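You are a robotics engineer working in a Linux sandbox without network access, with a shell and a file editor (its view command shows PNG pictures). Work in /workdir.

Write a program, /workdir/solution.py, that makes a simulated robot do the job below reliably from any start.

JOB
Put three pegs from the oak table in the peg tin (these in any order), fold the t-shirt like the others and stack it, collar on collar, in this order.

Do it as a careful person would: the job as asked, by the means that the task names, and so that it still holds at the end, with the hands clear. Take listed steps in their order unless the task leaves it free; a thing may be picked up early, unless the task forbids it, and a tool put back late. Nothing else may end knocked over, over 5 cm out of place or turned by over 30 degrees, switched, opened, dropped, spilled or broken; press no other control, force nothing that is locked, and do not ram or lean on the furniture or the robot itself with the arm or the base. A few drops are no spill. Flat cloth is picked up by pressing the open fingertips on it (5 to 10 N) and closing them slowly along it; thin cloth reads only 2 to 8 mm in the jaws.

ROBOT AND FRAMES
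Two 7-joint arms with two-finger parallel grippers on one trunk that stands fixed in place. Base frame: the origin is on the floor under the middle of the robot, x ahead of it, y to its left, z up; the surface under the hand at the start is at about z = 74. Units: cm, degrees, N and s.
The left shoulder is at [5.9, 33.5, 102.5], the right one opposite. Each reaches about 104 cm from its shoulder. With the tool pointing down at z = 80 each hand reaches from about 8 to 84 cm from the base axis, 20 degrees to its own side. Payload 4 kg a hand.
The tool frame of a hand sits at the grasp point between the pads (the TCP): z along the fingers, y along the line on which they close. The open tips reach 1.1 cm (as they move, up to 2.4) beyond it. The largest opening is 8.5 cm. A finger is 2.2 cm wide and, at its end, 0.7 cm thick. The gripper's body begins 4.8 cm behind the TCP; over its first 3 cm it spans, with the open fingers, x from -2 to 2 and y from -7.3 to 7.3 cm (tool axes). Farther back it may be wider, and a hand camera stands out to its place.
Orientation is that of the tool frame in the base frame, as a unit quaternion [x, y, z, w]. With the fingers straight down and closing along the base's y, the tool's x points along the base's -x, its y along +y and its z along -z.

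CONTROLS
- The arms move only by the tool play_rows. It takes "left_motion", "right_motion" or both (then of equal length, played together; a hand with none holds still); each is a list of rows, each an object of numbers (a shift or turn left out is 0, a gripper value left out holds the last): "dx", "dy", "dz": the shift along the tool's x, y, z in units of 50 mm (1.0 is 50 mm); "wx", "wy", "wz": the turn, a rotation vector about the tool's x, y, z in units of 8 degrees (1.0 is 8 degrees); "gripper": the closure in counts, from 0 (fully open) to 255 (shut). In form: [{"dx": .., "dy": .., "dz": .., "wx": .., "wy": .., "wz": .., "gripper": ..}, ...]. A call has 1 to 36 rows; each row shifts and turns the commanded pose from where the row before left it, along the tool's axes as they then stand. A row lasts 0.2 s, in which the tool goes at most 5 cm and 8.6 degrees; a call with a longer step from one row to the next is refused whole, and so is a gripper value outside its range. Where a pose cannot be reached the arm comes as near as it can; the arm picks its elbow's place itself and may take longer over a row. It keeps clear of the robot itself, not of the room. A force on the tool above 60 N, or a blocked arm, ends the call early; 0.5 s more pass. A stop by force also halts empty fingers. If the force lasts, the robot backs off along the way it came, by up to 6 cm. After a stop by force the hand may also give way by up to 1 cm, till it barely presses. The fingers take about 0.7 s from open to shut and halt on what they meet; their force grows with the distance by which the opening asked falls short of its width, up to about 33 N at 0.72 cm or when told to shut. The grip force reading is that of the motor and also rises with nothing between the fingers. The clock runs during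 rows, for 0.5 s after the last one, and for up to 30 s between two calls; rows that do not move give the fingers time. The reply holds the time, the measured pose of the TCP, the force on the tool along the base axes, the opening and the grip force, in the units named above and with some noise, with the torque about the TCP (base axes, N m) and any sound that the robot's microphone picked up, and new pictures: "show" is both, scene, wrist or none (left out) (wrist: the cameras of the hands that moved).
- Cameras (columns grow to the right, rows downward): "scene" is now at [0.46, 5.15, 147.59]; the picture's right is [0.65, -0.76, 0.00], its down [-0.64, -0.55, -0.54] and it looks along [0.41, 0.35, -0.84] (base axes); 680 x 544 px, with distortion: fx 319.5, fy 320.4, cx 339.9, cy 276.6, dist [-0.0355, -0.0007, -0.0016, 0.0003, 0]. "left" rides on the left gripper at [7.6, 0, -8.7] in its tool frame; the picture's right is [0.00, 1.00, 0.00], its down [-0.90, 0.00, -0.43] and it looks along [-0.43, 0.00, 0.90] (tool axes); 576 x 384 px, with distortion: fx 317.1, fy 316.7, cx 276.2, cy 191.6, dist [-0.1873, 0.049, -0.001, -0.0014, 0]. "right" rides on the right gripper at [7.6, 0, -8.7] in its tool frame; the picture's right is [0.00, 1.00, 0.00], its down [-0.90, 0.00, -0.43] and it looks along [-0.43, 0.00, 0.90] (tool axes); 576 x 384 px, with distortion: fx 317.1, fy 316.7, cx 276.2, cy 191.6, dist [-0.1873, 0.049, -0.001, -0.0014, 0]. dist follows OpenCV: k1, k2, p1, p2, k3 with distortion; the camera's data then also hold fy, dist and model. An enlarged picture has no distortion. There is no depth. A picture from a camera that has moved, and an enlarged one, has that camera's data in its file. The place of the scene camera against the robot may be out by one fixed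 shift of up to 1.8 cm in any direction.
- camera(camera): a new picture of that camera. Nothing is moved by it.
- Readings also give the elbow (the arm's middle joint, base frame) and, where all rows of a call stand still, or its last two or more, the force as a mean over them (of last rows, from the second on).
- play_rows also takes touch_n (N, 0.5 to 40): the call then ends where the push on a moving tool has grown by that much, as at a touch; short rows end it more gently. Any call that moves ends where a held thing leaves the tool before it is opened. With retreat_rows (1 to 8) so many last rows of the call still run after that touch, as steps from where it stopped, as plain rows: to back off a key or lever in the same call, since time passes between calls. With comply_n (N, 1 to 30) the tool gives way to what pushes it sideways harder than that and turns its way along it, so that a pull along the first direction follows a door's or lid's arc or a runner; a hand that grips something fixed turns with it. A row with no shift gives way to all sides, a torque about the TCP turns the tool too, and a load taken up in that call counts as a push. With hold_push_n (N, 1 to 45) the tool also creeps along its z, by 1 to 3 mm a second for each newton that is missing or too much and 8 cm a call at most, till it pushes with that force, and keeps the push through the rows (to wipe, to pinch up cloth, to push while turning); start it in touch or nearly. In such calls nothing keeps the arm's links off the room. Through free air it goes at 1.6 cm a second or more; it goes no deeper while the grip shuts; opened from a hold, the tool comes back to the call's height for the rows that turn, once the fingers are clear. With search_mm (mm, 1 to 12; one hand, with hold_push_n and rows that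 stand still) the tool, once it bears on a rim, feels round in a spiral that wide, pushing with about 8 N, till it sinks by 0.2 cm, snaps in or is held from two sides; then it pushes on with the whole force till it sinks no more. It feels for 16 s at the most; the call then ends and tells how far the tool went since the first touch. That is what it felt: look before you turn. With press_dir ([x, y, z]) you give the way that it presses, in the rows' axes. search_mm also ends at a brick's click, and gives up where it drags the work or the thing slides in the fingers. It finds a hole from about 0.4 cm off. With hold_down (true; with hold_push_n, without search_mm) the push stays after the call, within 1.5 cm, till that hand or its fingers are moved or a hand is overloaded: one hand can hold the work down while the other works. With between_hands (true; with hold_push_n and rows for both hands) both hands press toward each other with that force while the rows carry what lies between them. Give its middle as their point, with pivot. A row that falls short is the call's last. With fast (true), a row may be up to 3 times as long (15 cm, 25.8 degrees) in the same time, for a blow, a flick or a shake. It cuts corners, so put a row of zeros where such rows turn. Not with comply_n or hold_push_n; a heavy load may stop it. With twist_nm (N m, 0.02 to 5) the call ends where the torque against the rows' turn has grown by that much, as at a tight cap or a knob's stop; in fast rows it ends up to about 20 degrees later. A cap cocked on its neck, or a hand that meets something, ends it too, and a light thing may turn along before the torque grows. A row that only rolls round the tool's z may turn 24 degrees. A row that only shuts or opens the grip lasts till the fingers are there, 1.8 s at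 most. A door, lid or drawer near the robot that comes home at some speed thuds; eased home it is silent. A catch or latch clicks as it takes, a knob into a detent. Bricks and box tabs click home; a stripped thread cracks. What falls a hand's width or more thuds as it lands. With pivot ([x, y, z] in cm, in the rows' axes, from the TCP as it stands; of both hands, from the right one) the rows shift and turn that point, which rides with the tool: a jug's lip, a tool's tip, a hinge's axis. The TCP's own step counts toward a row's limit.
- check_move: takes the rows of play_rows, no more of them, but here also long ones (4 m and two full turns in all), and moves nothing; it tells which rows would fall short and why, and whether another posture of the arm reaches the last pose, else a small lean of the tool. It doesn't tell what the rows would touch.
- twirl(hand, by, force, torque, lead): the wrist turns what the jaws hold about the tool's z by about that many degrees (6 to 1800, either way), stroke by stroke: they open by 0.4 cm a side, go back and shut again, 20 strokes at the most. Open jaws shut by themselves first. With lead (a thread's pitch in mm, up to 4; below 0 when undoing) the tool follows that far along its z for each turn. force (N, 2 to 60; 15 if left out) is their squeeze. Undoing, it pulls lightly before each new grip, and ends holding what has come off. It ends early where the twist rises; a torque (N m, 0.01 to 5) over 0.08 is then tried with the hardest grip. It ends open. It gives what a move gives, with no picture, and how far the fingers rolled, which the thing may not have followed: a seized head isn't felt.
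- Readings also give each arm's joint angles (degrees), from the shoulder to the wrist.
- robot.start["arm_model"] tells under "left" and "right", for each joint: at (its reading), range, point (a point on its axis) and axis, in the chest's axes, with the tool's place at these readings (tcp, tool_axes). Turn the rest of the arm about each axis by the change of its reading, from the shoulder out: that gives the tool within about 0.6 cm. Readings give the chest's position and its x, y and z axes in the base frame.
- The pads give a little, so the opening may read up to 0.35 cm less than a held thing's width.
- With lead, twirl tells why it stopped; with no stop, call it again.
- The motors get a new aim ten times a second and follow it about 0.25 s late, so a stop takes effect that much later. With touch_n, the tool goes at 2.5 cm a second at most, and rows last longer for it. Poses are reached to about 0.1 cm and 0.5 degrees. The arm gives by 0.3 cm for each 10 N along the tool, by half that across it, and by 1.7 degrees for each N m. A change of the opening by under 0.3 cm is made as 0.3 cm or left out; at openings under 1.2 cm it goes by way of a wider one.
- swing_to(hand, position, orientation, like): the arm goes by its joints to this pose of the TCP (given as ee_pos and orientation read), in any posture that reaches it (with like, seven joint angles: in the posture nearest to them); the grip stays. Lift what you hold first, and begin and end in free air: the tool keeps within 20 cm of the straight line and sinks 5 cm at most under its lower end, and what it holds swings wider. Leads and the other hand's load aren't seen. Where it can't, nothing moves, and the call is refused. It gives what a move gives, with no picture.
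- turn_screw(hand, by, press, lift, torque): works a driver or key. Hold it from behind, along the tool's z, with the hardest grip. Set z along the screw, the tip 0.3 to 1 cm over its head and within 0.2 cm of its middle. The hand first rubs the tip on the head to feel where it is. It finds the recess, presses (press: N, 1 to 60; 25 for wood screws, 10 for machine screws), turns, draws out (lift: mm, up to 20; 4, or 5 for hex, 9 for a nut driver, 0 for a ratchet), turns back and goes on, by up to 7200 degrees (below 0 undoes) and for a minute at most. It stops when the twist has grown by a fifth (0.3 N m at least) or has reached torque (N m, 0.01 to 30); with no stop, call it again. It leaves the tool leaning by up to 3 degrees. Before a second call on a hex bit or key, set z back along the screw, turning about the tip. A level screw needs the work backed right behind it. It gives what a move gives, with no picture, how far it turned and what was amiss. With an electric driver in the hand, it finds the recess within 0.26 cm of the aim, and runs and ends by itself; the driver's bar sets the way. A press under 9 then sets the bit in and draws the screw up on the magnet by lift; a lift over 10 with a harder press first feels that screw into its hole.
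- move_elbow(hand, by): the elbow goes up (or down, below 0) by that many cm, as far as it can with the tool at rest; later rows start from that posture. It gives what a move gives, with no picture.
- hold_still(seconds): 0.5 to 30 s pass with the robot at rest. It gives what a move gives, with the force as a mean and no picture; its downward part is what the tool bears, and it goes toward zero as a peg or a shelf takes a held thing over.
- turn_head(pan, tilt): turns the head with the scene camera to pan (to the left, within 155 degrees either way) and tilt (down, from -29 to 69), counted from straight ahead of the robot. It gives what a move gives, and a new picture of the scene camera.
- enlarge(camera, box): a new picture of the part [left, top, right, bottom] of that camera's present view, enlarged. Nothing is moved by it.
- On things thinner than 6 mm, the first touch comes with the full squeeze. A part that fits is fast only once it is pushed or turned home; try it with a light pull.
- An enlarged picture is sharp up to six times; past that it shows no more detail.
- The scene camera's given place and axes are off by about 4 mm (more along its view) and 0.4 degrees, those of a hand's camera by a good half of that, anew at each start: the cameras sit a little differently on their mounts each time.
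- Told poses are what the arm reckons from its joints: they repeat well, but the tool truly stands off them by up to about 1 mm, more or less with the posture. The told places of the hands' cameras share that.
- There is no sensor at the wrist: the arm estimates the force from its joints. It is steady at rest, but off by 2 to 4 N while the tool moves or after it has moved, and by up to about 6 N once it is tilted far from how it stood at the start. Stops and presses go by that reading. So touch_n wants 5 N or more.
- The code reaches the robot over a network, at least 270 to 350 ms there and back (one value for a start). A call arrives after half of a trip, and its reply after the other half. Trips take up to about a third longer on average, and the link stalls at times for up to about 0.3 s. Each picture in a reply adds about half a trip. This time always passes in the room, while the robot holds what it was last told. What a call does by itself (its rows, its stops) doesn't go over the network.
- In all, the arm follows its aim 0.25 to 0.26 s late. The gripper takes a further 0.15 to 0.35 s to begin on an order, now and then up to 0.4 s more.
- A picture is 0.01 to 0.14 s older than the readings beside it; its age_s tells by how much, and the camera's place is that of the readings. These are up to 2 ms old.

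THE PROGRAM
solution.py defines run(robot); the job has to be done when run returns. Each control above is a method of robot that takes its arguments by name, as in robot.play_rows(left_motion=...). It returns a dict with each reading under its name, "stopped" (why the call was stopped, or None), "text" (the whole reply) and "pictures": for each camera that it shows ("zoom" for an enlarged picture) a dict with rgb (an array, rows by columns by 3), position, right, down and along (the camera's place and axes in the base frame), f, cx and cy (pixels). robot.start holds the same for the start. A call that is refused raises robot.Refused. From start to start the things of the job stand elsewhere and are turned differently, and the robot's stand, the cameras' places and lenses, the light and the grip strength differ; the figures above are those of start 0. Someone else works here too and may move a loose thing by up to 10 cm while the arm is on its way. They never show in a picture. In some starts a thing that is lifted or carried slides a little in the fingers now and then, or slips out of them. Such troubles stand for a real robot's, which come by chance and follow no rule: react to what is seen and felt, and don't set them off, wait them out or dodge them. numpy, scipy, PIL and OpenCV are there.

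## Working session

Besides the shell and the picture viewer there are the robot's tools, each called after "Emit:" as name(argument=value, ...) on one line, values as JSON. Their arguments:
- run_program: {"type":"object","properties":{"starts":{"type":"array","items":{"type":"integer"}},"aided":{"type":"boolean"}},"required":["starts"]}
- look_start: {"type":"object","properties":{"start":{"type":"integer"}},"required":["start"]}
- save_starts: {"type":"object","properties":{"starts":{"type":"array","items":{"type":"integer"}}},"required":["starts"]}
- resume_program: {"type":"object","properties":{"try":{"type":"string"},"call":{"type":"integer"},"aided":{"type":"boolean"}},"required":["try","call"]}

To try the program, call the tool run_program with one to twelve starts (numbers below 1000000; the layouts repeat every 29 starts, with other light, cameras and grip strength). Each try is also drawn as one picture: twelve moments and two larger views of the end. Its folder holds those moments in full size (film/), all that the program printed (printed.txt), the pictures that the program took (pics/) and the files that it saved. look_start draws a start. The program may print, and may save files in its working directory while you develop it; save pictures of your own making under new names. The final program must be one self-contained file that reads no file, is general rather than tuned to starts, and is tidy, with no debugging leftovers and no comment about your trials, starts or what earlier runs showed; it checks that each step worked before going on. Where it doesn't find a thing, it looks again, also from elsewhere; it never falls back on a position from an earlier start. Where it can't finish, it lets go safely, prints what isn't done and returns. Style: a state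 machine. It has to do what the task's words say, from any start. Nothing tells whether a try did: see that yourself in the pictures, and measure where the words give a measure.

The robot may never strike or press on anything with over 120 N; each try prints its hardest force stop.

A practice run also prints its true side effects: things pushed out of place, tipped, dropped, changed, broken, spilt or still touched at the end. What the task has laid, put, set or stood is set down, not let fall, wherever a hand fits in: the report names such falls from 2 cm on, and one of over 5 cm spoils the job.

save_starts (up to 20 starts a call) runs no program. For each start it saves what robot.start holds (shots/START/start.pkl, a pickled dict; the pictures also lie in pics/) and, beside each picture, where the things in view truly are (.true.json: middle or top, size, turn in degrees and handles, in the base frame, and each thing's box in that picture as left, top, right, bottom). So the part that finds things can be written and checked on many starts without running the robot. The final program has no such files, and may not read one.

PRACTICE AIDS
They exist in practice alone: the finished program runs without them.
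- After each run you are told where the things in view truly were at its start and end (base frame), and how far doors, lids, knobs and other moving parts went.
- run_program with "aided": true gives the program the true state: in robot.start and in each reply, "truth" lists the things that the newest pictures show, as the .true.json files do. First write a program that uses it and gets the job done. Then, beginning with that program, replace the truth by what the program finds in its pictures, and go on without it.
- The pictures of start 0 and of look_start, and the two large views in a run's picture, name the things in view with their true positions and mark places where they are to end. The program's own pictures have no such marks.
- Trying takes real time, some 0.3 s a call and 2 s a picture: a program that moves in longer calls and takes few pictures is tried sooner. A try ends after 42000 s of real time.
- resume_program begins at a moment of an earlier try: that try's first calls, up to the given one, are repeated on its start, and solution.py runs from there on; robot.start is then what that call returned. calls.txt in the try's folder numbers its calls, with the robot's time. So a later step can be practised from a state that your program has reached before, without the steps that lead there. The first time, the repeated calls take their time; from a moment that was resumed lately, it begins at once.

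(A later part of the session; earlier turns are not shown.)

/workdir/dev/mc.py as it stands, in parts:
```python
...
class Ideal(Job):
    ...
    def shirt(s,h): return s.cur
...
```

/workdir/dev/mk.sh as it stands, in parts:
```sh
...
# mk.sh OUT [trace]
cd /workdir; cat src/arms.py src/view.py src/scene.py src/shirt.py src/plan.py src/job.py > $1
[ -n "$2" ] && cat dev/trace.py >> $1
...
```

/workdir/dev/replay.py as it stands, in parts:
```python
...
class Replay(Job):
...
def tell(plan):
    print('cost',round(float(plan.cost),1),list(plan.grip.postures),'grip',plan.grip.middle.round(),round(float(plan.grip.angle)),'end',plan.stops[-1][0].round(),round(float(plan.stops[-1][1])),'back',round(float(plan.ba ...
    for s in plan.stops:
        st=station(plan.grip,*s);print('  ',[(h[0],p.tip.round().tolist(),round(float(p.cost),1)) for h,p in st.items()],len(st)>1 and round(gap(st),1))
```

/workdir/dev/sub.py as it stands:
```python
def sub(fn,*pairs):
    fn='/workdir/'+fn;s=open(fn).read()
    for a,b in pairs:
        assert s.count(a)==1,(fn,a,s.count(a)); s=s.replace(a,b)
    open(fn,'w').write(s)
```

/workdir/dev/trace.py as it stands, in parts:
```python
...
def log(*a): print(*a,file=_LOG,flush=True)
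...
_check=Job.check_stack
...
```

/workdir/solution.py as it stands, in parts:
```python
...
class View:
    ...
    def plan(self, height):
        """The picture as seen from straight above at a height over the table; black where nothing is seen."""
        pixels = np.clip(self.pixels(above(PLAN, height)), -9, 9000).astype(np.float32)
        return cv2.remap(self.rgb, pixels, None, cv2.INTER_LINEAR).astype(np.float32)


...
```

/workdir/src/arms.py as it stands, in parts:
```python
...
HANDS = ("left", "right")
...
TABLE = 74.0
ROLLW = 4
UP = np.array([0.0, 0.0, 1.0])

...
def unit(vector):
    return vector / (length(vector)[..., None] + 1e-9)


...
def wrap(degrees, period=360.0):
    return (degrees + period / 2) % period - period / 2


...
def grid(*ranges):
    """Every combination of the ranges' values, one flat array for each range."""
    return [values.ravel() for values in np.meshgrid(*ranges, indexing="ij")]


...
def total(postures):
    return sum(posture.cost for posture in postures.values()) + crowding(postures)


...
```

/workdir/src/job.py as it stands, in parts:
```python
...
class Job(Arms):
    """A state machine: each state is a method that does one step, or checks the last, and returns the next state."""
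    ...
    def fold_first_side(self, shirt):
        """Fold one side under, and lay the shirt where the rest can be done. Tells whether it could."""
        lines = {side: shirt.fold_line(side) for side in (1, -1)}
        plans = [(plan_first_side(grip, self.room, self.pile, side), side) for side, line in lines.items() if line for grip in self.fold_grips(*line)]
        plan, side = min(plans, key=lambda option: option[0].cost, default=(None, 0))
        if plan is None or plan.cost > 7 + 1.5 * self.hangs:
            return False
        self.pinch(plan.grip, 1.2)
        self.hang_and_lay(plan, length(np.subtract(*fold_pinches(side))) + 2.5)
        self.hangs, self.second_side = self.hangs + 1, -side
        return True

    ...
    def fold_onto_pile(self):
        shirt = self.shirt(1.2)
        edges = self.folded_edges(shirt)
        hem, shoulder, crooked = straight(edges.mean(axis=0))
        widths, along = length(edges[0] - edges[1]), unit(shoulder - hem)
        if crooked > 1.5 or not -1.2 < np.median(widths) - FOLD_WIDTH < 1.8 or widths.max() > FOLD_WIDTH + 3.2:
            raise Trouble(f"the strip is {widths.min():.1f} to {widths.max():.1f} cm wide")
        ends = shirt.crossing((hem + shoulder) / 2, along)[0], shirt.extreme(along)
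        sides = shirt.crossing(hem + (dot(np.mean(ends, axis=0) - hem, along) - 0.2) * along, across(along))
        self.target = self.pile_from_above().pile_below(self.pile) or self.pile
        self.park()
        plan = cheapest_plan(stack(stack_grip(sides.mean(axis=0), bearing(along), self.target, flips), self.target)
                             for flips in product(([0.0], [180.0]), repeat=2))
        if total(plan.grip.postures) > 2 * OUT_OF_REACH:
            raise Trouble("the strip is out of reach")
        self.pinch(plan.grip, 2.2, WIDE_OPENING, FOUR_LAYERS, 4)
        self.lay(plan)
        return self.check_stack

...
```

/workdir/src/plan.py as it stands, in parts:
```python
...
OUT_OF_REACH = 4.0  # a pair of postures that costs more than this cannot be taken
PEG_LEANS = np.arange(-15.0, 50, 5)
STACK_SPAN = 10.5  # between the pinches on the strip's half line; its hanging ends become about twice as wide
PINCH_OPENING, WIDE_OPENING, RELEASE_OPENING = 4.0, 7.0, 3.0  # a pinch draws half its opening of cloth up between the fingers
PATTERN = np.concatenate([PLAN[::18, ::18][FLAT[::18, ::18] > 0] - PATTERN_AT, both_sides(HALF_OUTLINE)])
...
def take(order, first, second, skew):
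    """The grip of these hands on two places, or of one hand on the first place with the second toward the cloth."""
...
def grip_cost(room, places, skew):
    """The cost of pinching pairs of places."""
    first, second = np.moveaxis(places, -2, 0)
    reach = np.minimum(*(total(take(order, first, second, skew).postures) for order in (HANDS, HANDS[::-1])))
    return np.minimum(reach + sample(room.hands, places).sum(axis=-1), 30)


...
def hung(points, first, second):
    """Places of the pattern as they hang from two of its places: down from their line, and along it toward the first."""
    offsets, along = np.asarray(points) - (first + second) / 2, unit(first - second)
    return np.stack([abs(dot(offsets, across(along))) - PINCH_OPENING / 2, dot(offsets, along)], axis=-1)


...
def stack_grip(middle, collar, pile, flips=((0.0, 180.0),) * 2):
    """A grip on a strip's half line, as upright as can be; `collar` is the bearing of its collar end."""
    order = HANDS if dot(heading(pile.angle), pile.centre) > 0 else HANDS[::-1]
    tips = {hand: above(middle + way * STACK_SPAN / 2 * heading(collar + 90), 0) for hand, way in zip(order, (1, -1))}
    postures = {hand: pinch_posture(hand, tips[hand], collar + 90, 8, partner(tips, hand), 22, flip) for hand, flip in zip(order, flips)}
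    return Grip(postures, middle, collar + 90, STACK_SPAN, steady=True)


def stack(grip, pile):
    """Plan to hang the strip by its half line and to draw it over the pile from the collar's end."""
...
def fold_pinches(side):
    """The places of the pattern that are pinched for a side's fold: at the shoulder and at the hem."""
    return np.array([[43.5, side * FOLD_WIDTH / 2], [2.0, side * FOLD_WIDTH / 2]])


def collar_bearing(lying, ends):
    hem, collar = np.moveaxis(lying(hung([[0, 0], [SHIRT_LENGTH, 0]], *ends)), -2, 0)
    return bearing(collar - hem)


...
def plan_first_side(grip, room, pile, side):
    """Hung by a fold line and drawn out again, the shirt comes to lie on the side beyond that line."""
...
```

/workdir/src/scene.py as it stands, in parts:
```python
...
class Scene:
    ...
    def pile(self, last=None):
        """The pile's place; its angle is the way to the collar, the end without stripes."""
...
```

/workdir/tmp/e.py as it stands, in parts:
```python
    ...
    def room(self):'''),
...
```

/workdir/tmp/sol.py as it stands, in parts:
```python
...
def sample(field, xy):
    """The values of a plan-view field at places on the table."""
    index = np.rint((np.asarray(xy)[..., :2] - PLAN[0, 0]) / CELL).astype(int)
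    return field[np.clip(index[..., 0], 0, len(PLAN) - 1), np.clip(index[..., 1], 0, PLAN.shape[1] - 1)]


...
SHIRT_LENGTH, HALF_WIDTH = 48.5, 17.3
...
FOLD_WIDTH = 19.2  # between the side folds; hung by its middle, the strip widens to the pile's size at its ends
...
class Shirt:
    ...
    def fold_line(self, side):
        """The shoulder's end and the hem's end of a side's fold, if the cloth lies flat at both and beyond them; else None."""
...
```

```bash
cd /workdir; cat dev/trace.py; echo ------; cat dev/state36.py; echo ------; cat dev/from_strip.py; echo -----; cat dev/packet2.py; echo; cat dev/seq2.py
```

```text
# ---- development only: log every call
import time as _time, pickle as _pickle
_LOG=open('log.txt','w');_T0=_time.time();_N=[0]
def log(*a): print(*a,file=_LOG,flush=True)
_plain=Arms.call
def _traced(self,control,**k):
    r=_plain(self,control,**k);_N[0]+=1
    if any(p for p in r.get('pictures',{}).values()):
        _pickle.dump(dict(self.now,pictures=r['pictures'],job={a:(tuple(b) if isinstance(b,Place) else b) for a,b in vars(self).items() if a in('table','tin','pile','correction')}),open(f'st{_N[0]:03d}.pkl','wb'))
    n=len(k.get('left_motion',k.get('right_motion',[])))
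    if 'left_ee_pos' in r and control not in('enlarge','camera'):
        log(f"#{_N[0]} {control}{n or ''} {[a for a in k if not a.endswith('motion')] if n else ''} t={r['t']} real={_time.time()-_T0:.0f}",*[f"{h[0]}:{self.tip(h).round(1).tolist()} ln{np.degrees(np.arccos(min(1,-self.axes(h).apply(UP)[2]))):.0f} j3={r[h+'_joint angles'][2]:.0f} F{r[h+'_contact_force']} o{r[h+'_opening']}" for h in HANDS if not n or h+'_motion' in k],(r['stopped'] or '')[:70])
        ex=[l for l in r['text'].split('\n') if l and not l.startswith(('t:','left_','right_','chest','head','left joints','right joints','stopped in'))]
        if ex: log('    ',ex)
    else:
        log(f"#{_N[0]} {control}")
        for t in r.get('truth',[]) if control=='enlarge' and self.pegs_in==3 else []:
            if 'own_corners' in t: log('   TRUE',t['own_corners'],t['neck'],t.get('lies_open'),t.get('top_z'))
    return r
Arms.call=_traced
def _fmt(x):
    if isinstance(x,(np.ndarray,float,np.floating)): return np.round(np.asarray(x,float),1).tolist()
    if isinstance(x,Grip): return ('/'.join(h[0] for h in x.postures),_fmt(x.middle),_fmt(x.angle),_fmt(x.span),_fmt(total(x.postures)))
    if isinstance(x,Lay): return ('cost',_fmt(x.cost),'end',_fmt(x.stops[-1]),'back',_fmt(x.back))
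    if isinstance(x,(tuple,list)): return [_fmt(a) for a in x]
    return getattr(x,'__name__',x if isinstance(x,(int,str,bool,type(None))) else '.')
def _watch(cls,name,before):
    f=getattr(cls,name)
    def g(self,*a,**k):
        if before: log(f'== {name}',*[_fmt(x) for x in a if isinstance(x,(Grip,Lay))])
        t=_time.process_time()
        try: r=f(self,*a,**k)
        except Trouble as e: log(f'!! {name}: {e}');raise
        if not before: log(f'   {name}{_fmt([x for x in a if isinstance(x,int)]) if cls is Shirt else ""} ->',_fmt(r),f'{_time.process_time()-t:.1f}s')
        if name=='calibrate': log('   correction',_fmt(self.correction),'table',_fmt(self.table))
        if name=='check_stack' or name=='unfold': log('   tin',_fmt(self.tin),'pile',_fmt(self.pile))
        return r
    g.__name__=name;setattr(cls,name,g)
for _n in 'survey calibrate move_peg search_pegs unfold pinch lay hang_and_lay take_off_pile lay_by_end lay_by_pair lay_by_edge fold_first_side fold_second_side fold_onto_pile check_stack recover'.split():
    if hasattr(Job,_n): _watch(Job,_n,True)
for _n in 'match fold_line'.split(): _watch(Shirt,_n,False)
for _n in 'pile_below overhangs'.split(): _watch(Scene,_n,False)
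_edges=Job.folded_edges
def _logged_edges(self,shirt):
    e=_edges(self,shirt);log('   widths',_fmt(length(e[0]-e[1])),'crooked',_fmt(straight(e[0])[2]),_fmt(straight(e.mean(axis=0))[2]));return e
Job.folded_edges=_logged_edges
_watch(Job,'visible_pegs',False)
MOST_PINCHES=14
_check=Job.check_stack
def check_stack(self):
    r=_check(self);log('STACKED',self.stacked)
    if self.pinches<=8:
        self.take_off_pile();self.look();self.stacked=False
    return None
Job.check_stack=check_stack
_let_go=Job.let_go
def _split(self,hands,stations=()):
    if len(stations)==8:
        self.move(stations[:4]);self.zoom(np.array([self.tip(h)+[0,0,z] for h in HANDS for z in(0,-28)]),70);stations=stations[4:]
    _let_go(self,hands,stations)
Job.let_go=_split
------

_S={'table': [57.75, 1.25], 'correction': [0.28, -0.04, -1.41], 'tin': [[29.7, -28.46], 86.38], 'pile': [[52.86, -21.17], 5.44], 'middle': [54.8, 25.0], 'angle': -73.8, 'back': -163.8}
------

def _restore(self):
    self.table,self.correction,self.tin,self.pile=np.array(_S['table']),np.array(_S['correction']),Place(np.array(_S['tin'][0]),_S['tin'][1]),Place(np.array(_S['pile'][0]),_S['pile'][1])
    self.head=self.call('camera',camera='scene')['pictures']['scene'];self.pegs_in=3;self.pinches=13-1
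    self.last_lay=Lay(0,None,[(np.array(_S['middle']),_S['angle'],1)],_S['back'])
    return self.fold_onto_pile
Job.survey=_restore
-----
"""packet2.py RUNS: the last picture of the packet, in the true pile's frame, with the true corners."""
from load import *
globals().update(build('arms','view'))
from packet import top
ims=[]
for d in sys.argv[1:]:
    last=None
    for f in sorted(glob.glob(d+'/st*.pkl')):
        s=pickle.load(open(f,'rb'));k,p=list(s['pictures'].items())[0]
        if k in HANDS and p['position'][2]>112: last=s,p
    s,p=last;T=[t for t in s['truth'] if t['name']=='folded white t-shirt'];W=[t for t in s['truth'] if t['name']=='white t-shirt'][0]
    t=max(T,key=lambda t:t['centre'][2]);c,a=np.array(t['centre'][:2]),t['yaw']+90.
    rel=lambda q:placed(np.array(q)[...,:2].reshape(-1,2)-c,np.zeros(2),-a).round(1).tolist()
    print(d[5:],'corners',rel(W['corners']),'own',rel(W['own_corners']),'neck',rel(W['neck']),'top',W['top_z'])
    ims.append(label(top(View(p),c,a,5.0,px=11),d[5:]))
cv2.imwrite('tmp/a.png',sheet(ims,min(3,len(ims))))

"""seq2.py RUN: all top views of one run, five a row."""
from seq import *
ims=row(sys.argv[1],0,len(looks(sys.argv[1])),3.6)
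cv2.imwrite('tmp/a.png',sheet(ims,5))
```

```bash
cd /workdir; export OMP_NUM_THREADS=1 OPENBLAS_NUM_THREADS=1; python dev/seq2.py runs/016_start52; cat runs/016_start52/printed.txt | head -40; grep -v '^#' runs/016_start52/log.txt | cut -c1-200 | head -150
```

```text
unfold: stopped in row 4 (left hand): the held thing left the tool; the commanded pose is now the measured one
Not done: the t-shirt is not folded neatly on the pile.
== survey
== calibrate
   visible_pegs -> [[[75.8, 12.8], 150.0], [[47.8, 36.2], 25.0], [[65.5, 61.8], 65.0]] 2.8s
   correction [0.5, -0.1, -1.4] table [72.8, 22.8]
== move_peg
   visible_pegs -> [[[75.0, 12.2], 150.0], [[47.2, 35.5], 25.0], [[64.8, 60.5], 65.0], [[82.5, 71.5], 170.0], [[88.5, 71.5], 10.0]] 2.8s
== move_peg
   visible_pegs -> [[[47.2, 35.5], 25.0], [[64.8, 60.5], 65.0], [[83.2, 71.5], 170.0], [[88.8, 71.5], 10.0]] 2.7s
== move_peg
   visible_pegs -> [[[64.5, 60.0], 60.0], [[88.2, 71.5], 10.0]] 2.8s
== move_peg
   TRUE [[63.3, 37.9, 77.3], [64.9, 33.0, 74.1], [69.9, 41.5, 74.1], [67.7, 24.2, 74.1]] [70.5, 33.1, 74.1] 0.19 85.3
   visible_pegs -> [[[87.8, 71.5], 10.0], [[83.0, 71.5], 170.0]] 2.8s
== unfold
   TRUE [[63.3, 37.9, 77.3], [64.9, 33.0, 74.1], [69.9, 41.5, 74.1], [67.7, 24.2, 74.1]] [70.5, 33.1, 74.1] 0.19 85.3
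   match[] -> [None, '.'] 0.3s
== lay_by_end
== pinch ('l', [59.0, 33.0], -65.3, 0.0, 0.1)
== hang_and_lay ('cost', 0.6, 'end', [[41.5, 23.5], -25.3, 1.0], 'back', 64.7)
!! hang_and_lay: stopped in row 4 (left hand): the held thing left the tool; the commanded pose is now the measured one
!! lay_by_end: stopped in row 4 (left hand): the held thing left the tool; the commanded pose is now the measured one
!! unfold: stopped in row 4 (left hand): the held thing left the tool; the commanded pose is now the measured one
== recover
== unfold
   TRUE [[63.2, 37.2, 76.9], [64.9, 33.1, 74.1], [69.9, 41.5, 74.1], [67.8, 23.9, 74.1]] [70.5, 33.0, 74.2] 0.19 82.5
   match[] -> [None, '.'] 0.3s
== lay_by_end
== pinch ('l', [67.8, 26.2], 5.6, 0.0, 0.0)
== hang_and_lay ('cost', 0.5, 'end', [[42.5, 26.0], -39.4, 1.0], 'back', 50.6)
== lay ('cost', 0.5, 'end', [[42.5, 26.0], -39.4, 1.0], 'back', 50.6)
   tin [[55.7, 16.2], 102.8] pile [[72.5, -13.1], 1.9]
== unfold
   TRUE [[61.5, 54.6, 74.9], [68.0, 61.9, 74.2], [73.8, 60.1, 75.2], [40.7, 26.0, 74.1]] [60.5, 38.4, 74.3] 0.44 77.8
   match[] -> [None, '.'] 0.4s
== lay_by_pair
== pinch ('r/l', [57.8, 43.5], -132.3, 48.6, 0.1)
== hang_and_lay ('cost', 9.9, 'end', [[84.0, 45.0], -92.3, 1.0], 'back', -182.3)
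== lay ('cost', 9.9, 'end', [[84.0, 45.0], -92.3, 1.0], 'back', -182.3)
   tin [[55.7, 16.2], 103.4] pile [[72.4, -13.0], 2.6]
== unfold
   TRUE [[51.4, 26.9, 74.2], [50.5, 60.4, 75.0], [86.7, 72.0, 74.5], [84.8, 21.1, 74.1]] [78.4, 45.8, 74.2] 0.76 76.9
   match[] -> [[[50.6, 44.6], 3.0], '.'] 0.7s
== lay_by_edge
== pinch ('l/r', [52.4, 44.1], 91.4, 31.8, 0.3)
== hang_and_lay ('cost', 7.6, 'end', [[80.0, 28.5], 56.4, 1.0], 'back', 146.4)
== lay ('cost', 7.6, 'end', [[80.0, 28.5], 56.4, 1.0], 'back', 146.4)
   tin [[55.7, 16.2], 102.2] pile [[72.4, -13.0], 2.6]
== unfold
   TRUE [[71.0, 14.0, 76.5], [91.6, 40.7, 75.2], [65.4, 69.3, 74.7], [38.8, 32.3, 75.7]] [44.4, 52.5, 74.2] 0.91 76.7
   match[] -> [[[83.1, 27.8], 147.0], '.'] 1.0s
== fold_first_side
   fold_line[1] -> None 0.0s
   fold_line[-1] -> [[49.5, 60.9], [88.3, 35.8]] 0.0s
== lay_by_edge
== pinch ('l/r', [56.6, 23.4], 155.4, 36.6, 0.7)
== hang_and_lay ('cost', 6.0, 'end', [[50.5, 51.5], 70.4, 1.0], 'back', -19.6)
== lay ('cost', 6.0, 'end', [[50.5, 51.5], 70.4, 1.0], 'back', -19.6)
   tin [[55.3, 17.2], 107.8] pile [[72.5, -13.0], 1.5]
== unfold
   TRUE [[41.6, 34.9, 76.0], [68.6, 18.0, 74.4], [97.7, 44.7, 74.7], [56.8, 70.6, 76.2]] [78.8, 66.1, 74.2] 0.95 76.8
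   match[] -> [[[55.4, 26.6], 57.0], '.'] 0.9s
== fold_first_side
   fold_line[1] -> [[69.3, 71.1], [46.3, 30.3]] 0.0s
   fold_line[-1] -> None 0.0s
== lay_by_edge
== pinch ('l/r', [82.8, 32.5], 42.8, 36.8, 1.7)
== hang_and_lay ('cost', 4.6, 'end', [[77.0, 39.5], 62.8, 1.0], 'back', 152.8)
== lay ('cost', 4.6, 'end', [[77.0, 39.5], 62.8, 1.0], 'back', 152.8)
   tin [[55.2, 17.1], 106.9] pile [[71.5, -13.0], 0.9]
== unfold
   TRUE [[39.2, 29.5, 74.2], [68.9, 21.8, 74.4], [87.9, 56.1, 74.7], [35.9, 66.9, 75.1]] [64.4, 70.9, 74.2] 0.95 77.1
   match[] -> [[[54.1, 25.0], 78.0], '.'] 1.1s
== fold_first_side
   fold_line[1] -> [[54.8, 72.3], [44.8, 27.3]] 0.0s
   fold_line[-1] -> None 0.1s
== lay_by_edge
== pinch ('l/r', [40.1, 48.6], 94.3, 36.9, 0.1)
== hang_and_lay ('cost', 4.8, 'end', [[57.0, 59.5], 24.3, 1.0], 'back', -65.7)
== lay ('cost', 4.8, 'end', [[57.0, 59.5], 24.3, 1.0], 'back', -65.7)
   tin [[55.2, 17.3], 105.6] pile [[72.4, -13.0], 2.0]
== unfold
   TRUE [[38.6, 52.7, 74.2], [49.6, 25.4, 75.2], [83.1, 19.2, 75.0], [73.1, 69.0, 74.4]] [88.3, 47.4, 74.5] 0.88 77.3
   match[] -> [[[42.1, 38.3], 12.0], '.'] 1.0s
== fold_first_side
   fold_line[1] -> [[85.0, 57.3], [39.5, 47.6]] 0.1s
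   fold_line[-1] -> None 0.1s
== lay_by_edge
== pinch ('l/r', [65.8, 24.2], -12.0, 33.7, 1.5)
== hang_and_lay ('cost', 5.1, 'end', [[76.0, 39.5], 63.0, 1.0], 'back', 153.0)
== lay ('cost', 5.1, 'end', [[76.0, 39.5], 63.0, 1.0], 'back', 153.0)
   tin [[55.2, 17.2], 106.3] pile [[71.4, -13.0], 0.7]
== unfold
   TRUE [[50.0, 27.3, 74.2], [69.8, 22.6, 75.5], [86.7, 56.0, 75.4], [34.6, 60.9, 72.5]] [61.5, 68.9, 74.2] 0.88 77.9
   match[] -> [[[56.1, 22.1], 84.0], '.'] 1.1s
== fold_first_side
   fold_line[1] -> None 0.0s
   fold_line[-1] -> None 0.1s
== lay_by_edge
== pinch ('l/r', [78.1, 40.4], 64.7, 35.7, 1.3)
== hang_and_lay ('cost', 6.3, 'end', [[78.5, 37.0], 54.7, 1.0], 'back', 144.7)
== lay ('cost', 6.3, 'end', [[78.5, 37.0], 54.7, 1.0], 'back', 144.7)
   tin [[55.3, 17.3], 105.7] pile [[71.4, -13.0], 0.7]
== unfold
   TRUE [[44.9, 27.5, 74.2], [68.2, 20.4, 75.7], [91.4, 51.7, 75.1], [40.1, 65.1, 74.7]] [68.9, 67.8, 74.2] 0.92 77.7
   match[] -> [[[56.0, 22.6], 75.0], '.'] 1.0s
== lay_by_pair
== pinch ('r/l', [54.0, 42.9], -59.1, 52.7, 1.0)
== hang_and_lay ('cost', 15.5, 'end', [[85.5, 43.5], -99.1, 1.0], 'back', -189.1)
== lay ('cost', 15.5, 'end', [[85.5, 43.5], -99.1, 1.0], 'back', -189.1)
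   tin [[55.3, 17.3], 107.6] pile [[71.5, -13.0], 1.0]
== unfold
   TRUE [[68.0, 36.1, 74.5], [82.7, 14.6, 74.8], [52.1, 36.8, 74.3], [90.6, 65.0, 76.0]] [69.5, 59.5, 74.2] 0.62 76.8
   match[] -> [[[95.4, 21.0], 126.0], '.'] 0.8s
== lay_by_edge
== pinch ('l/r', [67.4, 26.1], 142.1, 34.6, 1.6)
== hang_and_lay ('cost', 6.0, 'end', [[76.0, 40.5], 67.1, 1.0], 'back', 157.1)
== lay ('cost', 6.0, 'end', [[76.0, 40.5], 67.1, 1.0], 'back', 157.1)
   tin [[55.2, 17.0], 107.6] pile [[71.4, -13.0], 0.6]
== unfold
   TRUE [[46.2, 32.2, 75.1], [63.0, 24.8, 74.4], [83.6, 58.9, 76.2], [34.9, 60.2, 72.4]] [61.7, 69.1, 74.2] 0.82 77.3
   match[] -> [[[53.6, 26.0], 78.0], '.'] 1.0s
== fold_first_side
   fold_line[1] -> None 0.1s
   fold_line[-1] -> None 0.1s
== lay_by_edge
== pinch ('l/r', [76.4, 41.0], 67.6, 37.3, 1.0)
== hang_and_lay ('cost', 5.9, 'end', [[77.5, 39.0], 62.6, 1.0], 'back', 152.6)
== lay ('cost', 5.9, 'end', [[77.5, 39.0], 62.6, 1.0], 'back', 152.6)
   tin [[55.2, 17.2], 108.2] pile [[71.4, -13.0], 1.0]
== unfold
   TRUE [[46.9, 31.9, 76.0], [64.5, 23.5, 74.4], [87.0, 56.2, 76.5], [38.0, 61.8, 74.3]] [66.3, 67.8, 74.2] 0.82 77.4
   match[] -> [[[56.8, 22.9], 81.0], '.'] 0.9s
== fold_first_side
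   fold_line[1] -> None 0.0s
   fold_line[-1] -> [[76.5, 65.7], [66.4, 21.9]] 0.1s
== lay_by_edge
== pinch ('l/r', [78.1, 39.5], 63.4, 36.3, 1.2)
== hang_and_lay ('cost', 6.3, 'end', [[78.5, 37.0], 58.4, 1.0], 'back', 148.4)
== lay ('cost', 6.3, 'end', [[78.5, 37.0], 58.4, 1.0], 'back', 148.4)
   tin [[55.2, 17.2], 106.5] pile [[71.5, -13.0], 0.5]
== unfold
   TRUE [[47.0, 31.1, 76.0], [65.4, 21.8, 74.9], [91.0, 52.9, 75.3], [42.4, 62.1, 74.3]] [71.0, 66.4, 74.2] 0.81 77.6
   match[] -> [[[56.3, 22.4], 72.0], '.'] 0.9s
== fold_first_side
   fold_line[1] -> None 0.1s
   fold_line[-1] -> [[80.5, 63.0], [66.1, 21.3]] 0.0s
== lay_by_edge
== pinch ('l/r', [80.0, 37.2], 58.1, 35.9, 1.3)
== hang_and_lay ('cost', 6.1, 'end', [[77.0, 39.5], 63.1, 1.0], 'back', 153.1)
== lay ('cost', 6.1, 'end', [[77.0, 39.5], 63.1, 1.0], 'back', 153.1)
```

View /workdir/tmp/a.png

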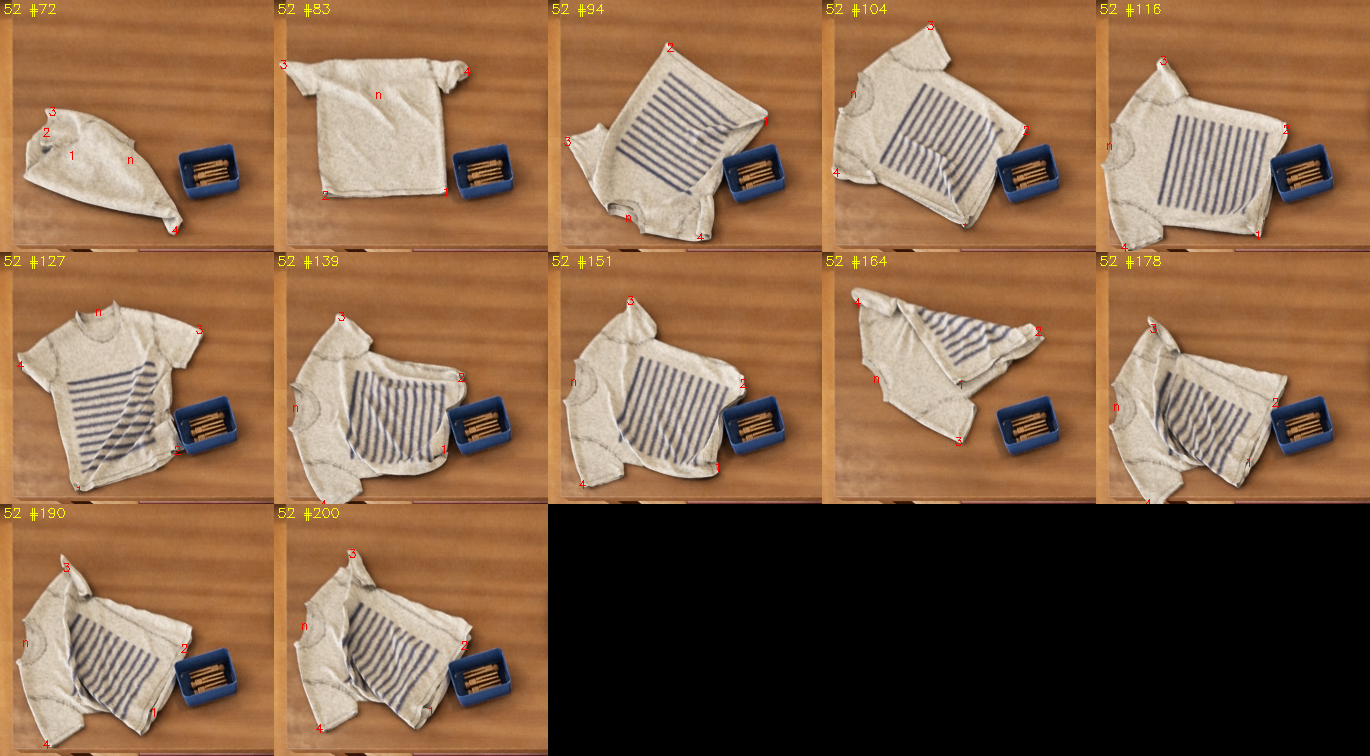

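```bash
cd /workdir; cat dev/replay.py; cat dev/mc.py; cat dev/load.py; ls runs/016_start52/*.pkl | tr '\n' ' '
```

```text
"""replay: a Job at a recorded look, with the moves left out."""
import sys,types;sys.path.insert(0,'/workdir/dev')
from load import *
G=build('arms','view','scene','shirt','plan','job');globals().update(G)
class Replay(Job):
    def __init__(s,f):
        st=pickle.load(open(f,'rb'));Job.__init__(s,types.SimpleNamespace(start=st));j=st['job']
        s.table,s.correction,s.tin,s.pile=j['table'],j['correction'],Place(*j['tin']),Place(*j['pile']);s.pegs_in=3;s.st=st
    def park(s): pass
    def zoom(s,*a): return View(s.st['pictures']['zoom'],s.correction)
    def pinch(s,grip,*a): pass
    def lay(s,plan,taut=0): s.last_lay=plan
def gap(postures):
    P=[]
    for hand,p in postures.items():
        e,w=arm_joints(hand,p.tip,p.pointing);P.append(np.stack([a+(b-a)*t for a,b in((SHOULDER[hand],e),(e,w),(w,p.tip-9*p.pointing)) for t in(0,.25,.5,.75)]))
    return length(P[0][:,None]-P[1]).min()
def tell(plan):
    print('cost',round(float(plan.cost),1),list(plan.grip.postures),'grip',plan.grip.middle.round(),round(float(plan.grip.angle)),'end',plan.stops[-1][0].round(),round(float(plan.stops[-1][1])),'back',round(float(plan.back)))
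    for s in plan.stops:
        st=station(plan.grip,*s);print('  ',[(h[0],p.tip.round().tolist(),round(float(p.cost),1)) for h,p in st.items()],len(st)>1 and round(gap(st),1))
"""mc.py N LAYOUTS: the planner on an ideal shirt."""
import sys,os,types,time;sys.path.insert(0,'/workdir/dev')
from load import build,sheet,label
from fake import TABLES,HIDDEN
from lay import things
globals().update(build('arms','view','scene','shirt','plan','job'))
def shape(mask,free,place=None,up=True):
    s=Shirt.__new__(Shirt);s.mask=mask;s.free=free;s.field=depth(mask);s.ring=outline(mask);s.centre=PLAN[mask].mean(0);s.face_up=up;s.place=place;s.shade=0*s.field;return s
FULL=both_sides(HALF_OUTLINE)
def layout(L):
    T=things(L);g=lambda n:[t for t in T if t['name']==n];hid=HIDDEN.get(L,{})
    pile=hid.get('pile') or (g('folded white t-shirt')[0]['centre'][:2],g('folded white t-shirt')[0]['yaw'])
    tin=hid.get('tin') or (g('peg tin')[0]['centre'][:2],g('peg tin')[0]['yaw']);x,y=TABLES[L]
    return np.array([x+36,y-50.]),Place(np.array(pile[0],float),pile[1]+90.),Place(np.array(tin[0],float),tin[1]),np.array(g('white t-shirt')[0]['centre'][:2])
class Ideal(Job):
    def __init__(s,L):
        Job.__init__(s,types.SimpleNamespace(start={}));s.table,s.pile,s.tin,s.heap=layout(L);s.scene=types.SimpleNamespace(top=filled(rectangle(s.table,0.,TABLE_SIZE)));s.out=[];s.polys=[];s.pegs_in=3
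        if os.environ.get('NOTIN'): s.tin=Place(np.array([110.,-80]),0.)
        s.room=make_room(s.scene.top,s.pile,s.tin)
    def shirt(s,h): return s.cur
    def park(s): pass
    def pile_from_above(s): return types.SimpleNamespace(pile_below=lambda p:p)
    def pinch(s,grip,*a): s.g=total(grip.postures)
    def hang_and_lay(s,plan,taut=None): s.lay(plan)
    def lay(s,plan,taut=None):
        s.last_lay=plan;w=max(total(station(plan.grip,*st)) for st in plan.stops[:-2]);e=total(station(plan.grip,*plan.stops[-1],trailing(plan.back)))
        s.out.append(f'{s.kind}{float(plan.cost):.0f}'+(f'(!{max(w,e):.0f})' if max(w,e)>3 else ''))
    def put(s,poly,place=None,up=True):
        s.polys.append(poly);m=filled(poly)&(depth(s.scene.top)>-3.5)&(depth(filled(rectangle(*s.pile,PILE_SIZE+2)))<-1);s.cur=shape(pieces(m,100)[0],s.room.hands<1.5,place,up)
    def lying(s,rs,noise):
        p=s.last_lay;t=rs.randn()*noise*1.5;return partial(laid,p.stops[-1][0]+rs.randn(2)*noise*.7,p.stops[-1][1]+t,p.back+t)
def pose(ly,ends,pts=None):
    a,b=ly(hung(np.array([[0.,0],[48,0]]),*ends));return Place(a,bearing(b-a))
def trial(L,seed):
    j=Ideal(L);rs=np.random.RandomState(seed+100*L);G=globals();seen={}
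    def spy(grip,room,pile,ends,trail,f=Job.lay_by_edge.__globals__['plan_edge']):
        p=f(grip,room,pile,ends,trail);seen[id(p.grip)]=ends;return p
    g=Job.lay_by_edge.__globals__;old=g['plan_edge'];g['plan_edge']=spy
    try:
        a=rs.uniform(0,360);j.put(placed([[13,1],[13,-1],[3,-9],[-7,-7],[-9,3],[0,9]],j.heap,a));j.kind='end';j.lay_by_end(j.cur)
        j.put(j.lying(rs,2)(both_sides([[-1,2],[18,7],[36,11],[50,5]])))
        for i in range(3):
            j.kind='pair'
            if j.lay_by_pair(j.cur): break
            j.kind='end';j.lay_by_end(j.cur);j.put(j.lying(rs,2)(both_sides([[-1,2],[18,7],[36,11],[50,5]])))
        ly=j.lying(rs,1.5);k=rs.choice([-1,1])
        if rs.rand()<.5: ends=np.array([[33,24.],[33,-24]]);P=both_sides([[0,17.3],[26,17.3],[27,22],[33,26.5],[35,25]])
        else: ends=np.array([[36.5,24],[1.7,-15.6]])[::k];P=np.array([[0,-17.3],[3,-13],[36,26],[37.5,26.5],[43.3,15.5],[48,5],[48,-5],[43.3,-15.5],[37.5,-26.5],[28.5,-21.3],[29.3,-17.3]])
        if len(P)==10: pl=pose(ly,ends)
        else:
            a,b,c=ly(hung(np.array([[10.,-15],[45,-15],[45,0]]),*ends));an=bearing(b-a);m=np.sign(dot(across(b-a),c-b));P=P*[1,m];pl=Place(a-placed([[10,-15*m]],np.zeros(2),an)[0],an)
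        j.put(placed(P,*pl),pl,rs.rand()<.5);state=j.unfold;r='FAIL steps'
        for i in range(9):
            j.kind={'unfold':'u','fold_second_side':'second','fold_onto_pile':'stack'}[state.__name__];n=len(j.out)
            try: nxt=state()
            except Trouble as e: j.out.append(f'[{e}]'[:32]);state=j.unfold;continue
            if nxt==j.check_stack: r=f"ok {len([o for o in j.out if o[0]!='['])} turn {wrap(j.last_lay.grip.angle-90-j.pile.angle):.0f}";break
            p=j.last_lay
            if nxt==j.fold_second_side:
                k=-j.second_side;j.out[-1]='first'+j.out[-1][1:];a,b=j.lying(rs,.8)(hung(np.array([[0.,0],[48,0]]),*fold_pinches(k)));pl=Place(a,bearing(b-a))
                j.put(placed(np.array([[0,10.0],[45.9,9.8],*HALF_OUTLINE[5:],*(HALF_OUTLINE[::-1]*[1,-1])])*[1,k],*pl),pl)
            elif nxt==j.fold_onto_pile: j.put(placed(both_sides([[0,9.8],[45.9,9.7],*HALF_OUTLINE[5:]]),*pl),pl)
            elif id(p.grip) in seen:
                ends=seen[id(p.grip)];j.out[-1]=('side' if ends[0,1]*ends[1,1]>0 else 'hem' if ends[0,0]<5 else 'top')+j.out[-1][1:]
                a,b=j.lying(rs,1.5)(hung(np.array([[5.,0],[30,0]]),*ends));pl=Place(a-5*unit(b-a),bearing(b-a));j.put(placed(FULL,*pl),pl)
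            else: r='FAIL lost';break
            state=nxt
    except Trouble as e: r='FAIL '+str(e)
    g['plan_edge']=old
    return j,f"{L} {r} | "+' '.join(j.out)
def canvas(j):
    im=np.full((230,330,3),255,'u1');P=lambda p:np.stack([(90-np.asarray(p)[...,1])*2,(115-np.asarray(p)[...,0])*2],-1).round().astype('i4')
    def poly(p,c,t=1): cv2.polylines(im,[P(p)],True,c,t)
    poly(rectangle(j.table,0.,TABLE_SIZE),(0,90,160));poly(rectangle(*j.pile,PILE_SIZE),(0,0,0));poly(rectangle(*j.tin,TIN_SIZE),(255,0,0));poly([j.pile.centre,j.pile.centre+12*heading(j.pile.angle)],(0,0,0))
    for h in HANDS: cv2.circle(im,P(SHOULDER[h][:2]).tolist(),4,(0,0,255),-1)
    return im,poly
def one(a):
    t=time.process_time();j,r=trial(*a);im,poly=canvas(j)
    for p,c in zip(j.polys[-3:],((200,200,200),(0,160,0),(0,0,255))): poly(p,c)
    cv2.putText(im,r[:16],(3,14),0,.5,(0,0,0));print(r,f'{time.process_time()-t:.0f}s',flush=True);return cv2.resize(im,None,fx=.8,fy=.8,interpolation=cv2.INTER_AREA)
if __name__=='__main__':
    from multiprocessing import Pool
    cv2.imwrite('tmp/a.png',sheet(Pool(2).map(one,[(L,s) for L in map(int,sys.argv[2:]) for s in range(int(sys.argv[1]))],1),6))
import sys,glob,json,pickle,cv2,numpy as np,os
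def pic(f):
    c=json.load(open(f[:-4]+'.json'));c['rgb']=cv2.imread(f)[...,::-1].copy();return c
def build(*names):
    g={}
    exec(''.join(open(f'/workdir/src/{n}.py').read() for n in names),g);return g
def sheet(ims,cols):
    H=max(i.shape[0] for i in ims);W=max(i.shape[1] for i in ims);ims=[np.pad(i,((0,H-i.shape[0]),(0,W-i.shape[1]),(0,0))) for i in ims]
    ims=ims+[ims[0]*0]*(-len(ims)%cols);return np.vstack([np.hstack(ims[i:i+cols]) for i in range(0,len(ims),cols)])
def label(im,t): im=np.ascontiguousarray(im);cv2.putText(im,str(t),(3,13),0,.45,(0,255,255),1);return im
runs/016_start52/st003.pkl runs/016_start52/st004.pkl runs/016_start52/st005.pkl runs/016_start52/st007.pkl runs/016_start52/st008.pkl runs/016_start52/st011.pkl runs/016_start52/st013.pkl runs/016_start52/st018.pkl runs/016_start52/st025.pkl runs/016_start52/st027.pkl runs/016_start52/st032.pkl runs/016_start52/st039.pkl runs/016_start52/st041.pkl runs/016_start52/st046.pkl runs/016_start52/st053.pkl runs/016_start52/st054.pkl runs/016_start52/st063.pkl runs/016_start52/st072.pkl runs/016_start52/st083.pkl runs/016_start52/st094.pkl runs/016_start52/st104.pkl runs/016_start52/st116.pkl runs/016_start52/st127.pkl runs/016_start52/st139.pkl runs/016_start52/st151.pkl runs/016_start52/st164.pkl runs/016_start52/st178.pkl runs/016_start52/st190.pkl runs/016_start52/st200.pkl 
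```

```bash
cd /workdir; export OMP_NUM_THREADS=1 OPENBLAS_NUM_THREADS=1; nproc; cat > tmp/r52.py <<'E'
import sys;sys.path.insert(0,'/workdir/dev')
from replay import *
for n in (94,104,116,127,190,200):
    j=Replay(f'runs/016_start52/st{n:03d}.pkl');sh=j.shirt(0.4)
    for side in (1,-1):
        line=sh.fold_line(side)
        if not line: continue
        inward=unit(line[0]-line[1]);a,b=line[0]-2.3*inward,line[1]+1.9*inward
        for order in (HANDS,HANDS[::-1]):
            g=take(order,a,b,25);c=total(g.postures)
            print(n,side,order,'grip',round(float(c),1))
            if c<OUT_OF_REACH:
                p=plan_first_side(g,j.room,j.pile,side);tell(p)
                ly=partial(laid,*p.stops[-1][:2],p.back);ends=fold_pinches(side)
                col,half=collar_bearing(ly,ends),ly(hung([[SHIRT_LENGTH/2,0]],*ends))[0]
                strip=np.stack(grid(np.linspace(0,SHIRT_LENGTH-2,10),np.linspace(-.5,.5,5)*FOLD_WIDTH),-1)
                print('   loose',sample(j.room.loose,ly(hung(PATTERN,*ends))).max().round(1),'flat',sample(j.room.flat,ly(hung(strip,*ends))).max().round(1),'hands',sample(j.room.hands,ly(list(product((-2,4),[g.span/2,-g.span/2])))).max().round(1),
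                 'stack',total(stack_grip(half,col,j.pile).postures).round(1),'turn',wrap(col-j.pile.angle).round(),'second',grip_cost(j.room,ly(hung(fold_pinches(-side),*ends)),25).round(1))
E
python tmp/r52.py; time python dev/mc.py 1 $(seq 0 28) | sort -n
```

```text
1
94 -1 ('left', 'right') grip 38.4
94 -1 ('right', 'left') grip 36.2
104 1 ('left', 'right') grip 0.2
cost 11.9 ['left', 'right'] grip [58. 51.] 61 end [66. 46.] -14 back -104
   [('l', [68.0, 69.0, 83.0], 0.0), ('r', [47.0, 32.0, 83.0], 0.0)] 30.4
   [('l', [76.0, 43.0, 100.0], 0.0), ('r', [39.0, 21.0, 100.0], 0.0)] 24.2
   [('l', [78.0, 4.0, 111.0], 0.2), ('r', [36.0, 14.0, 111.0], 0.0)] 22.1
   [('l', [82.0, 22.0, 93.0], 0.0), ('r', [41.0, 33.0, 93.0], 0.0)] 13.9
   [('l', [86.0, 37.0, 78.0], 0.0), ('r', [45.0, 47.0, 78.0], 0.3)] 17.6
   [('l', [87.0, 41.0, 75.0], 0.1), ('r', [46.0, 51.0, 75.0], 0.9)] 17.2
   loose 0.6 flat 0.1 hands 0.0 stack 4.0 turn -15.0 second 3.4
104 1 ('right', 'left') grip 88.1
116 1 ('left', 'right') grip 0.1
cost 12.1 ['left', 'right'] grip [50. 50.] 77 end [66. 47.] -13 back -103
   [('l', [54.0, 70.0, 83.0], 0.0), ('r', [45.0, 29.0, 83.0], 0.0)] 32.1
   [('l', [69.0, 46.0, 100.0], 0.0), ('r', [37.0, 18.0, 100.0], 0.0)] 27.9
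   [('l', [78.0, 5.0, 111.0], 0.2), ('r', [37.0, 14.0, 111.0], 0.0)] 22.7
   [('l', [82.0, 24.0, 93.0], 0.0), ('r', [41.0, 33.0, 93.0], 0.0)] 14.5
   [('l', [85.0, 39.0, 78.0], 0.0), ('r', [44.0, 48.0, 78.0], 0.3)] 17.9
   [('l', [86.0, 42.0, 75.0], 0.0), ('r', [45.0, 52.0, 75.0], 0.9)] 17.5
   loose 0.5 flat 0.2 hands 0.0 stack 4.2 turn -15.0 second 3.6
116 1 ('right', 'left') grip 58.3
127 1 ('left', 'right') grip 2.6
cost 14.3 ['left', 'right'] grip [62. 52.] 12 end [65. 46.] -13 back -103
   [('l', [83.0, 57.0, 83.0], 0.0), ('r', [41.0, 48.0, 83.0], 0.2)] 17.2
   [('l', [81.0, 34.0, 100.0], 0.0), ('r', [38.0, 32.0, 100.0], 0.0)] 15.9
   [('l', [77.0, 4.0, 111.0], 0.1), ('r', [36.0, 14.0, 111.0], 0.0)] 20.6
   [('l', [81.0, 23.0, 93.0], 0.0), ('r', [40.0, 32.0, 93.0], 0.0)] 16.3
   [('l', [85.0, 37.0, 78.0], 0.0), ('r', [44.0, 47.0, 78.0], 0.3)] 18.1
   [('l', [86.0, 41.0, 75.0], 0.0), ('r', [44.0, 51.0, 75.0], 0.8)] 17.5
   loose 1.2 flat 0.4 hands 0.0 stack 3.8 turn -14.0 second 2.8
127 1 ('right', 'left') grip 60.3
190 -1 ('left', 'right') grip 0.8
cost 20.2 ['left', 'right'] grip [71. 44.] 77 end [64. 30.] 2 back 92
   [('l', [76.0, 63.0, 83.0], 0.0), ('r', [67.0, 24.0, 83.0], 0.1)] 42.2
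   [('l', [81.0, 70.0, 100.0], 0.2), ('r', [54.0, 40.0, 100.0], 0.1)] 31.5
   [('l', [83.0, 69.0, 111.0], 0.3), ('r', [42.0, 67.0, 111.0], 8.3)] 11.4
   [('l', [84.0, 50.0, 93.0], 0.1), ('r', [43.0, 48.0, 93.0], 0.2)] 16.2
   [('l', [84.0, 35.0, 78.0], 0.0), ('r', [43.0, 33.0, 78.0], 0.0)] 17.0
   [('l', [84.0, 31.0, 75.0], 0.0), ('r', [44.0, 29.0, 75.0], 0.0)] 19.5
   loose 0.2 flat 0.9 hands 0.0 stack 5.8 turn 1.0 second 3.3
190 -1 ('right', 'left') grip 63.4
200 -1 ('left', 'right') grip 0.9
cost 18.1 ['left', 'right'] grip [73. 42.] 71 end [62. 30.] 6 back 96
   [('l', [80.0, 61.0, 83.0], 0.0), ('r', [67.0, 23.0, 83.0], 0.1)] 41.1
   [('l', [81.0, 68.0, 100.0], 0.2), ('r', [52.0, 40.0, 100.0], 0.1)] 30.5
   [('l', [78.0, 70.0, 111.0], 0.2), ('r', [39.0, 66.0, 111.0], 1.9)] 10.9
   [('l', [80.0, 51.0, 93.0], 0.0), ('r', [41.0, 47.0, 93.0], 0.2)] 15.7
   [('l', [82.0, 36.0, 78.0], 0.0), ('r', [42.0, 32.0, 78.0], 0.0)] 18.1
   [('l', [82.0, 32.0, 75.0], 0.0), ('r', [43.0, 28.0, 75.0], 0.0)] 20.6
   loose 0.3 flat 2.1 hands 0.0 stack 5.6 turn 4.0 second 3.3
200 -1 ('right', 'left') grip 64.4
0 ok 6 turn -67 | end0 pair2 side2 first7 second2 stack6 2s
1 ok 6 turn -16 | end0 pair1 side1 first2 second0 stack12(!4) 3s
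2 ok 6 turn 72 | end0 pair0 side1 first3 second1 stack8 3s
3 ok 6 turn 4 | end0 pair1 side1 first3 second1 stack4 3s
4 ok 6 turn -84 | end0 pair1 side3 first5 second1 stack7 3s
5 ok 6 turn 30 | end0 pair2 side2 first4 second1 stack4 3s
6 ok 6 turn -106 | end0 pair3 side4 first7 second2 stack7 3s
7 ok 6 turn -88 | end0 pair1 side2 first4 second0 stack5 3s
8 ok 6 turn 11 | end0 pair1 side2 first3 second1 stack5 3s
9 ok 6 turn -1 | end0 pair1 side1 first2 second1 stack5 3s
10 ok 6 turn -79 | end0 pair1 side4 first4 second0 stack5 3s
11 ok 6 turn 18 | end0 pair2 side2 first3 second1 stack4 2s
12 ok 9 turn -8 | end0 pair0 side1 first4 second0 [the strip is out of reach] side8 first2 second1 stack4 4s
13 ok 6 turn -5 | end0 pair1 side1 first3 second1 stack4 3s
14 ok 6 turn 7 | end0 pair1 side2 first2 second1 stack4 3s
15 ok 6 turn -74 | end0 pair1 side3 first4 second0 stack5 3s
16 ok 6 turn -74 | end0 pair0 side1 first3 second0 stack5 3s
17 ok 7 turn -72 | end0 pair1 side2 side1 first3 second0 stack5 3s
18 ok 6 turn -36 | end0 pair0 side1 first2 second1 stack4 3s
19 ok 6 turn 38 | end0 pair0 side1 first3 second0 stack5 3s
20 ok 6 turn 3 | end0 pair0 side1 first3 second1 stack4 3s
21 ok 6 turn -27 | end0 pair1 side1 first2 second1 stack4 3s
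22 ok 6 turn 1 | end0 pair3 side2 first4 second2 stack5 3s
23 ok 8 turn -10 | end1 pair9(!4) hem6 side5 side3 first11 second13(!10) stack6 5s
24 ok 6 turn -7 | end0 pair1 side2 first3 second1 stack4 3s
25 ok 6 turn -67 | end0 pair0 side1 first3 second1 stack6 3s
26 ok 6 turn -66 | end0 pair2 side2 first4 second1 stack6 3s
27 ok 6 turn -12 | end0 pair1 side1 first2 second1 stack5 3s
28 ok 6 turn 1 | end0 pair1 side2 first3 second1 stack4 3s
real	0m44.589s
user	1m25.435s
sys	0m1.079s
```

```bash
cd /workdir; cat dev/sub.py; python - <<'E'
import sys;sys.path.insert(0,'dev')
from sub import sub
sub('src/job.py',("plan.cost > 7 + 1.5 * self.hangs","plan.cost > min(7 + 2.5 * self.hangs, 14.5)"),("- hem, along) - 0.2) * along","- hem, along) - 0.4) * along"))
sub('src/arms.py',("ROLLW = 4\n",""),("ROLLW *","5 *"))
sub('src/plan.py',("STACK_SPAN = 10.5","STACK_SPAN = 11.3"))
s=open('dev/trace.py').read()
a=s.index('_check=Job.check_stack');b=s.index('_let_go=Job.let_go')
s=s[:a]+"""_check=Job.check_stack
def check_stack(self):
    r=_check(self);log('STACKED',self.stacked)
    return None
Job.check_stack=check_stack
"""+s[b:]
open('dev/trace.py','w').write(s)
E
dev/mk.sh solution.py 1; cat dev/state36.py dev/from_strip.py >> solution.py; python -c "import solution"
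```

```text
def sub(fn,*pairs):
    fn='/workdir/'+fn;s=open(fn).read()
    for a,b in pairs:
        assert s.count(a)==1,(fn,a,s.count(a)); s=s.replace(a,b)
    open(fn,'w').write(s)
```

Emit:
resume_program(try="013_start36", call=116, aided=true)

```text
start 36: the program ran to its end; ended at 404 s after 23 calls; force stops 0; side effects: none; picture: runs/018_start36/film.png
truly, at the start (base frame, cm): peg middle [60.0, 40.7, 74.8], turned -8.0 degrees; dolly tin top [29.4, -28.5, 74.4], turned -95.0 degrees; peg middle [34.3, -0.2, 74.8], turned 50.0 degrees; peg middle [28.6, 14.9, 74.8], turned 61.0 degrees; white t-shirt middle [54.7, 10.3, 77.3], its own corners (two of the hem, then the upper outer ends) [[51.6, 11.1, 77.3], [54.5, 6.8, 74.1], [57.0, 16.4, 74.1], [59.6, -0.8, 74.1]], the middle of its top edge [59.9, 8.4, 74.1], 18% lying open; folded white t-shirt middle [52.2, -21.3, 77.1], turned -88.0 degrees; folded white t-shirt middle [53.1, -20.7, 75.0], turned -90.0 degrees; peg tin middle [29.4, -28.5, 76.2], turned -95.0 degrees
truly, at the end (base frame, cm): peg middle [31.8, -29.4, 75.2], turned -95.0 degrees; dolly tin top [29.1, -28.5, 74.4], turned -95.0 degrees; peg middle [26.2, -28.0, 75.2], turned 86.0 degrees; peg middle [29.0, -28.9, 75.2], turned -94.0 degrees; white t-shirt middle [51.4, -20.9, 79.6], its own corners (two of the hem, then the upper outer ends) [[62.0, -16.8, 79.9], [63.2, -32.0, 78.7], [56.6, -24.1, 78.8], [55.2, -21.4, 78.7]], the middle of its top edge [63.1, -18.9, 79.0], 27% lying open
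```

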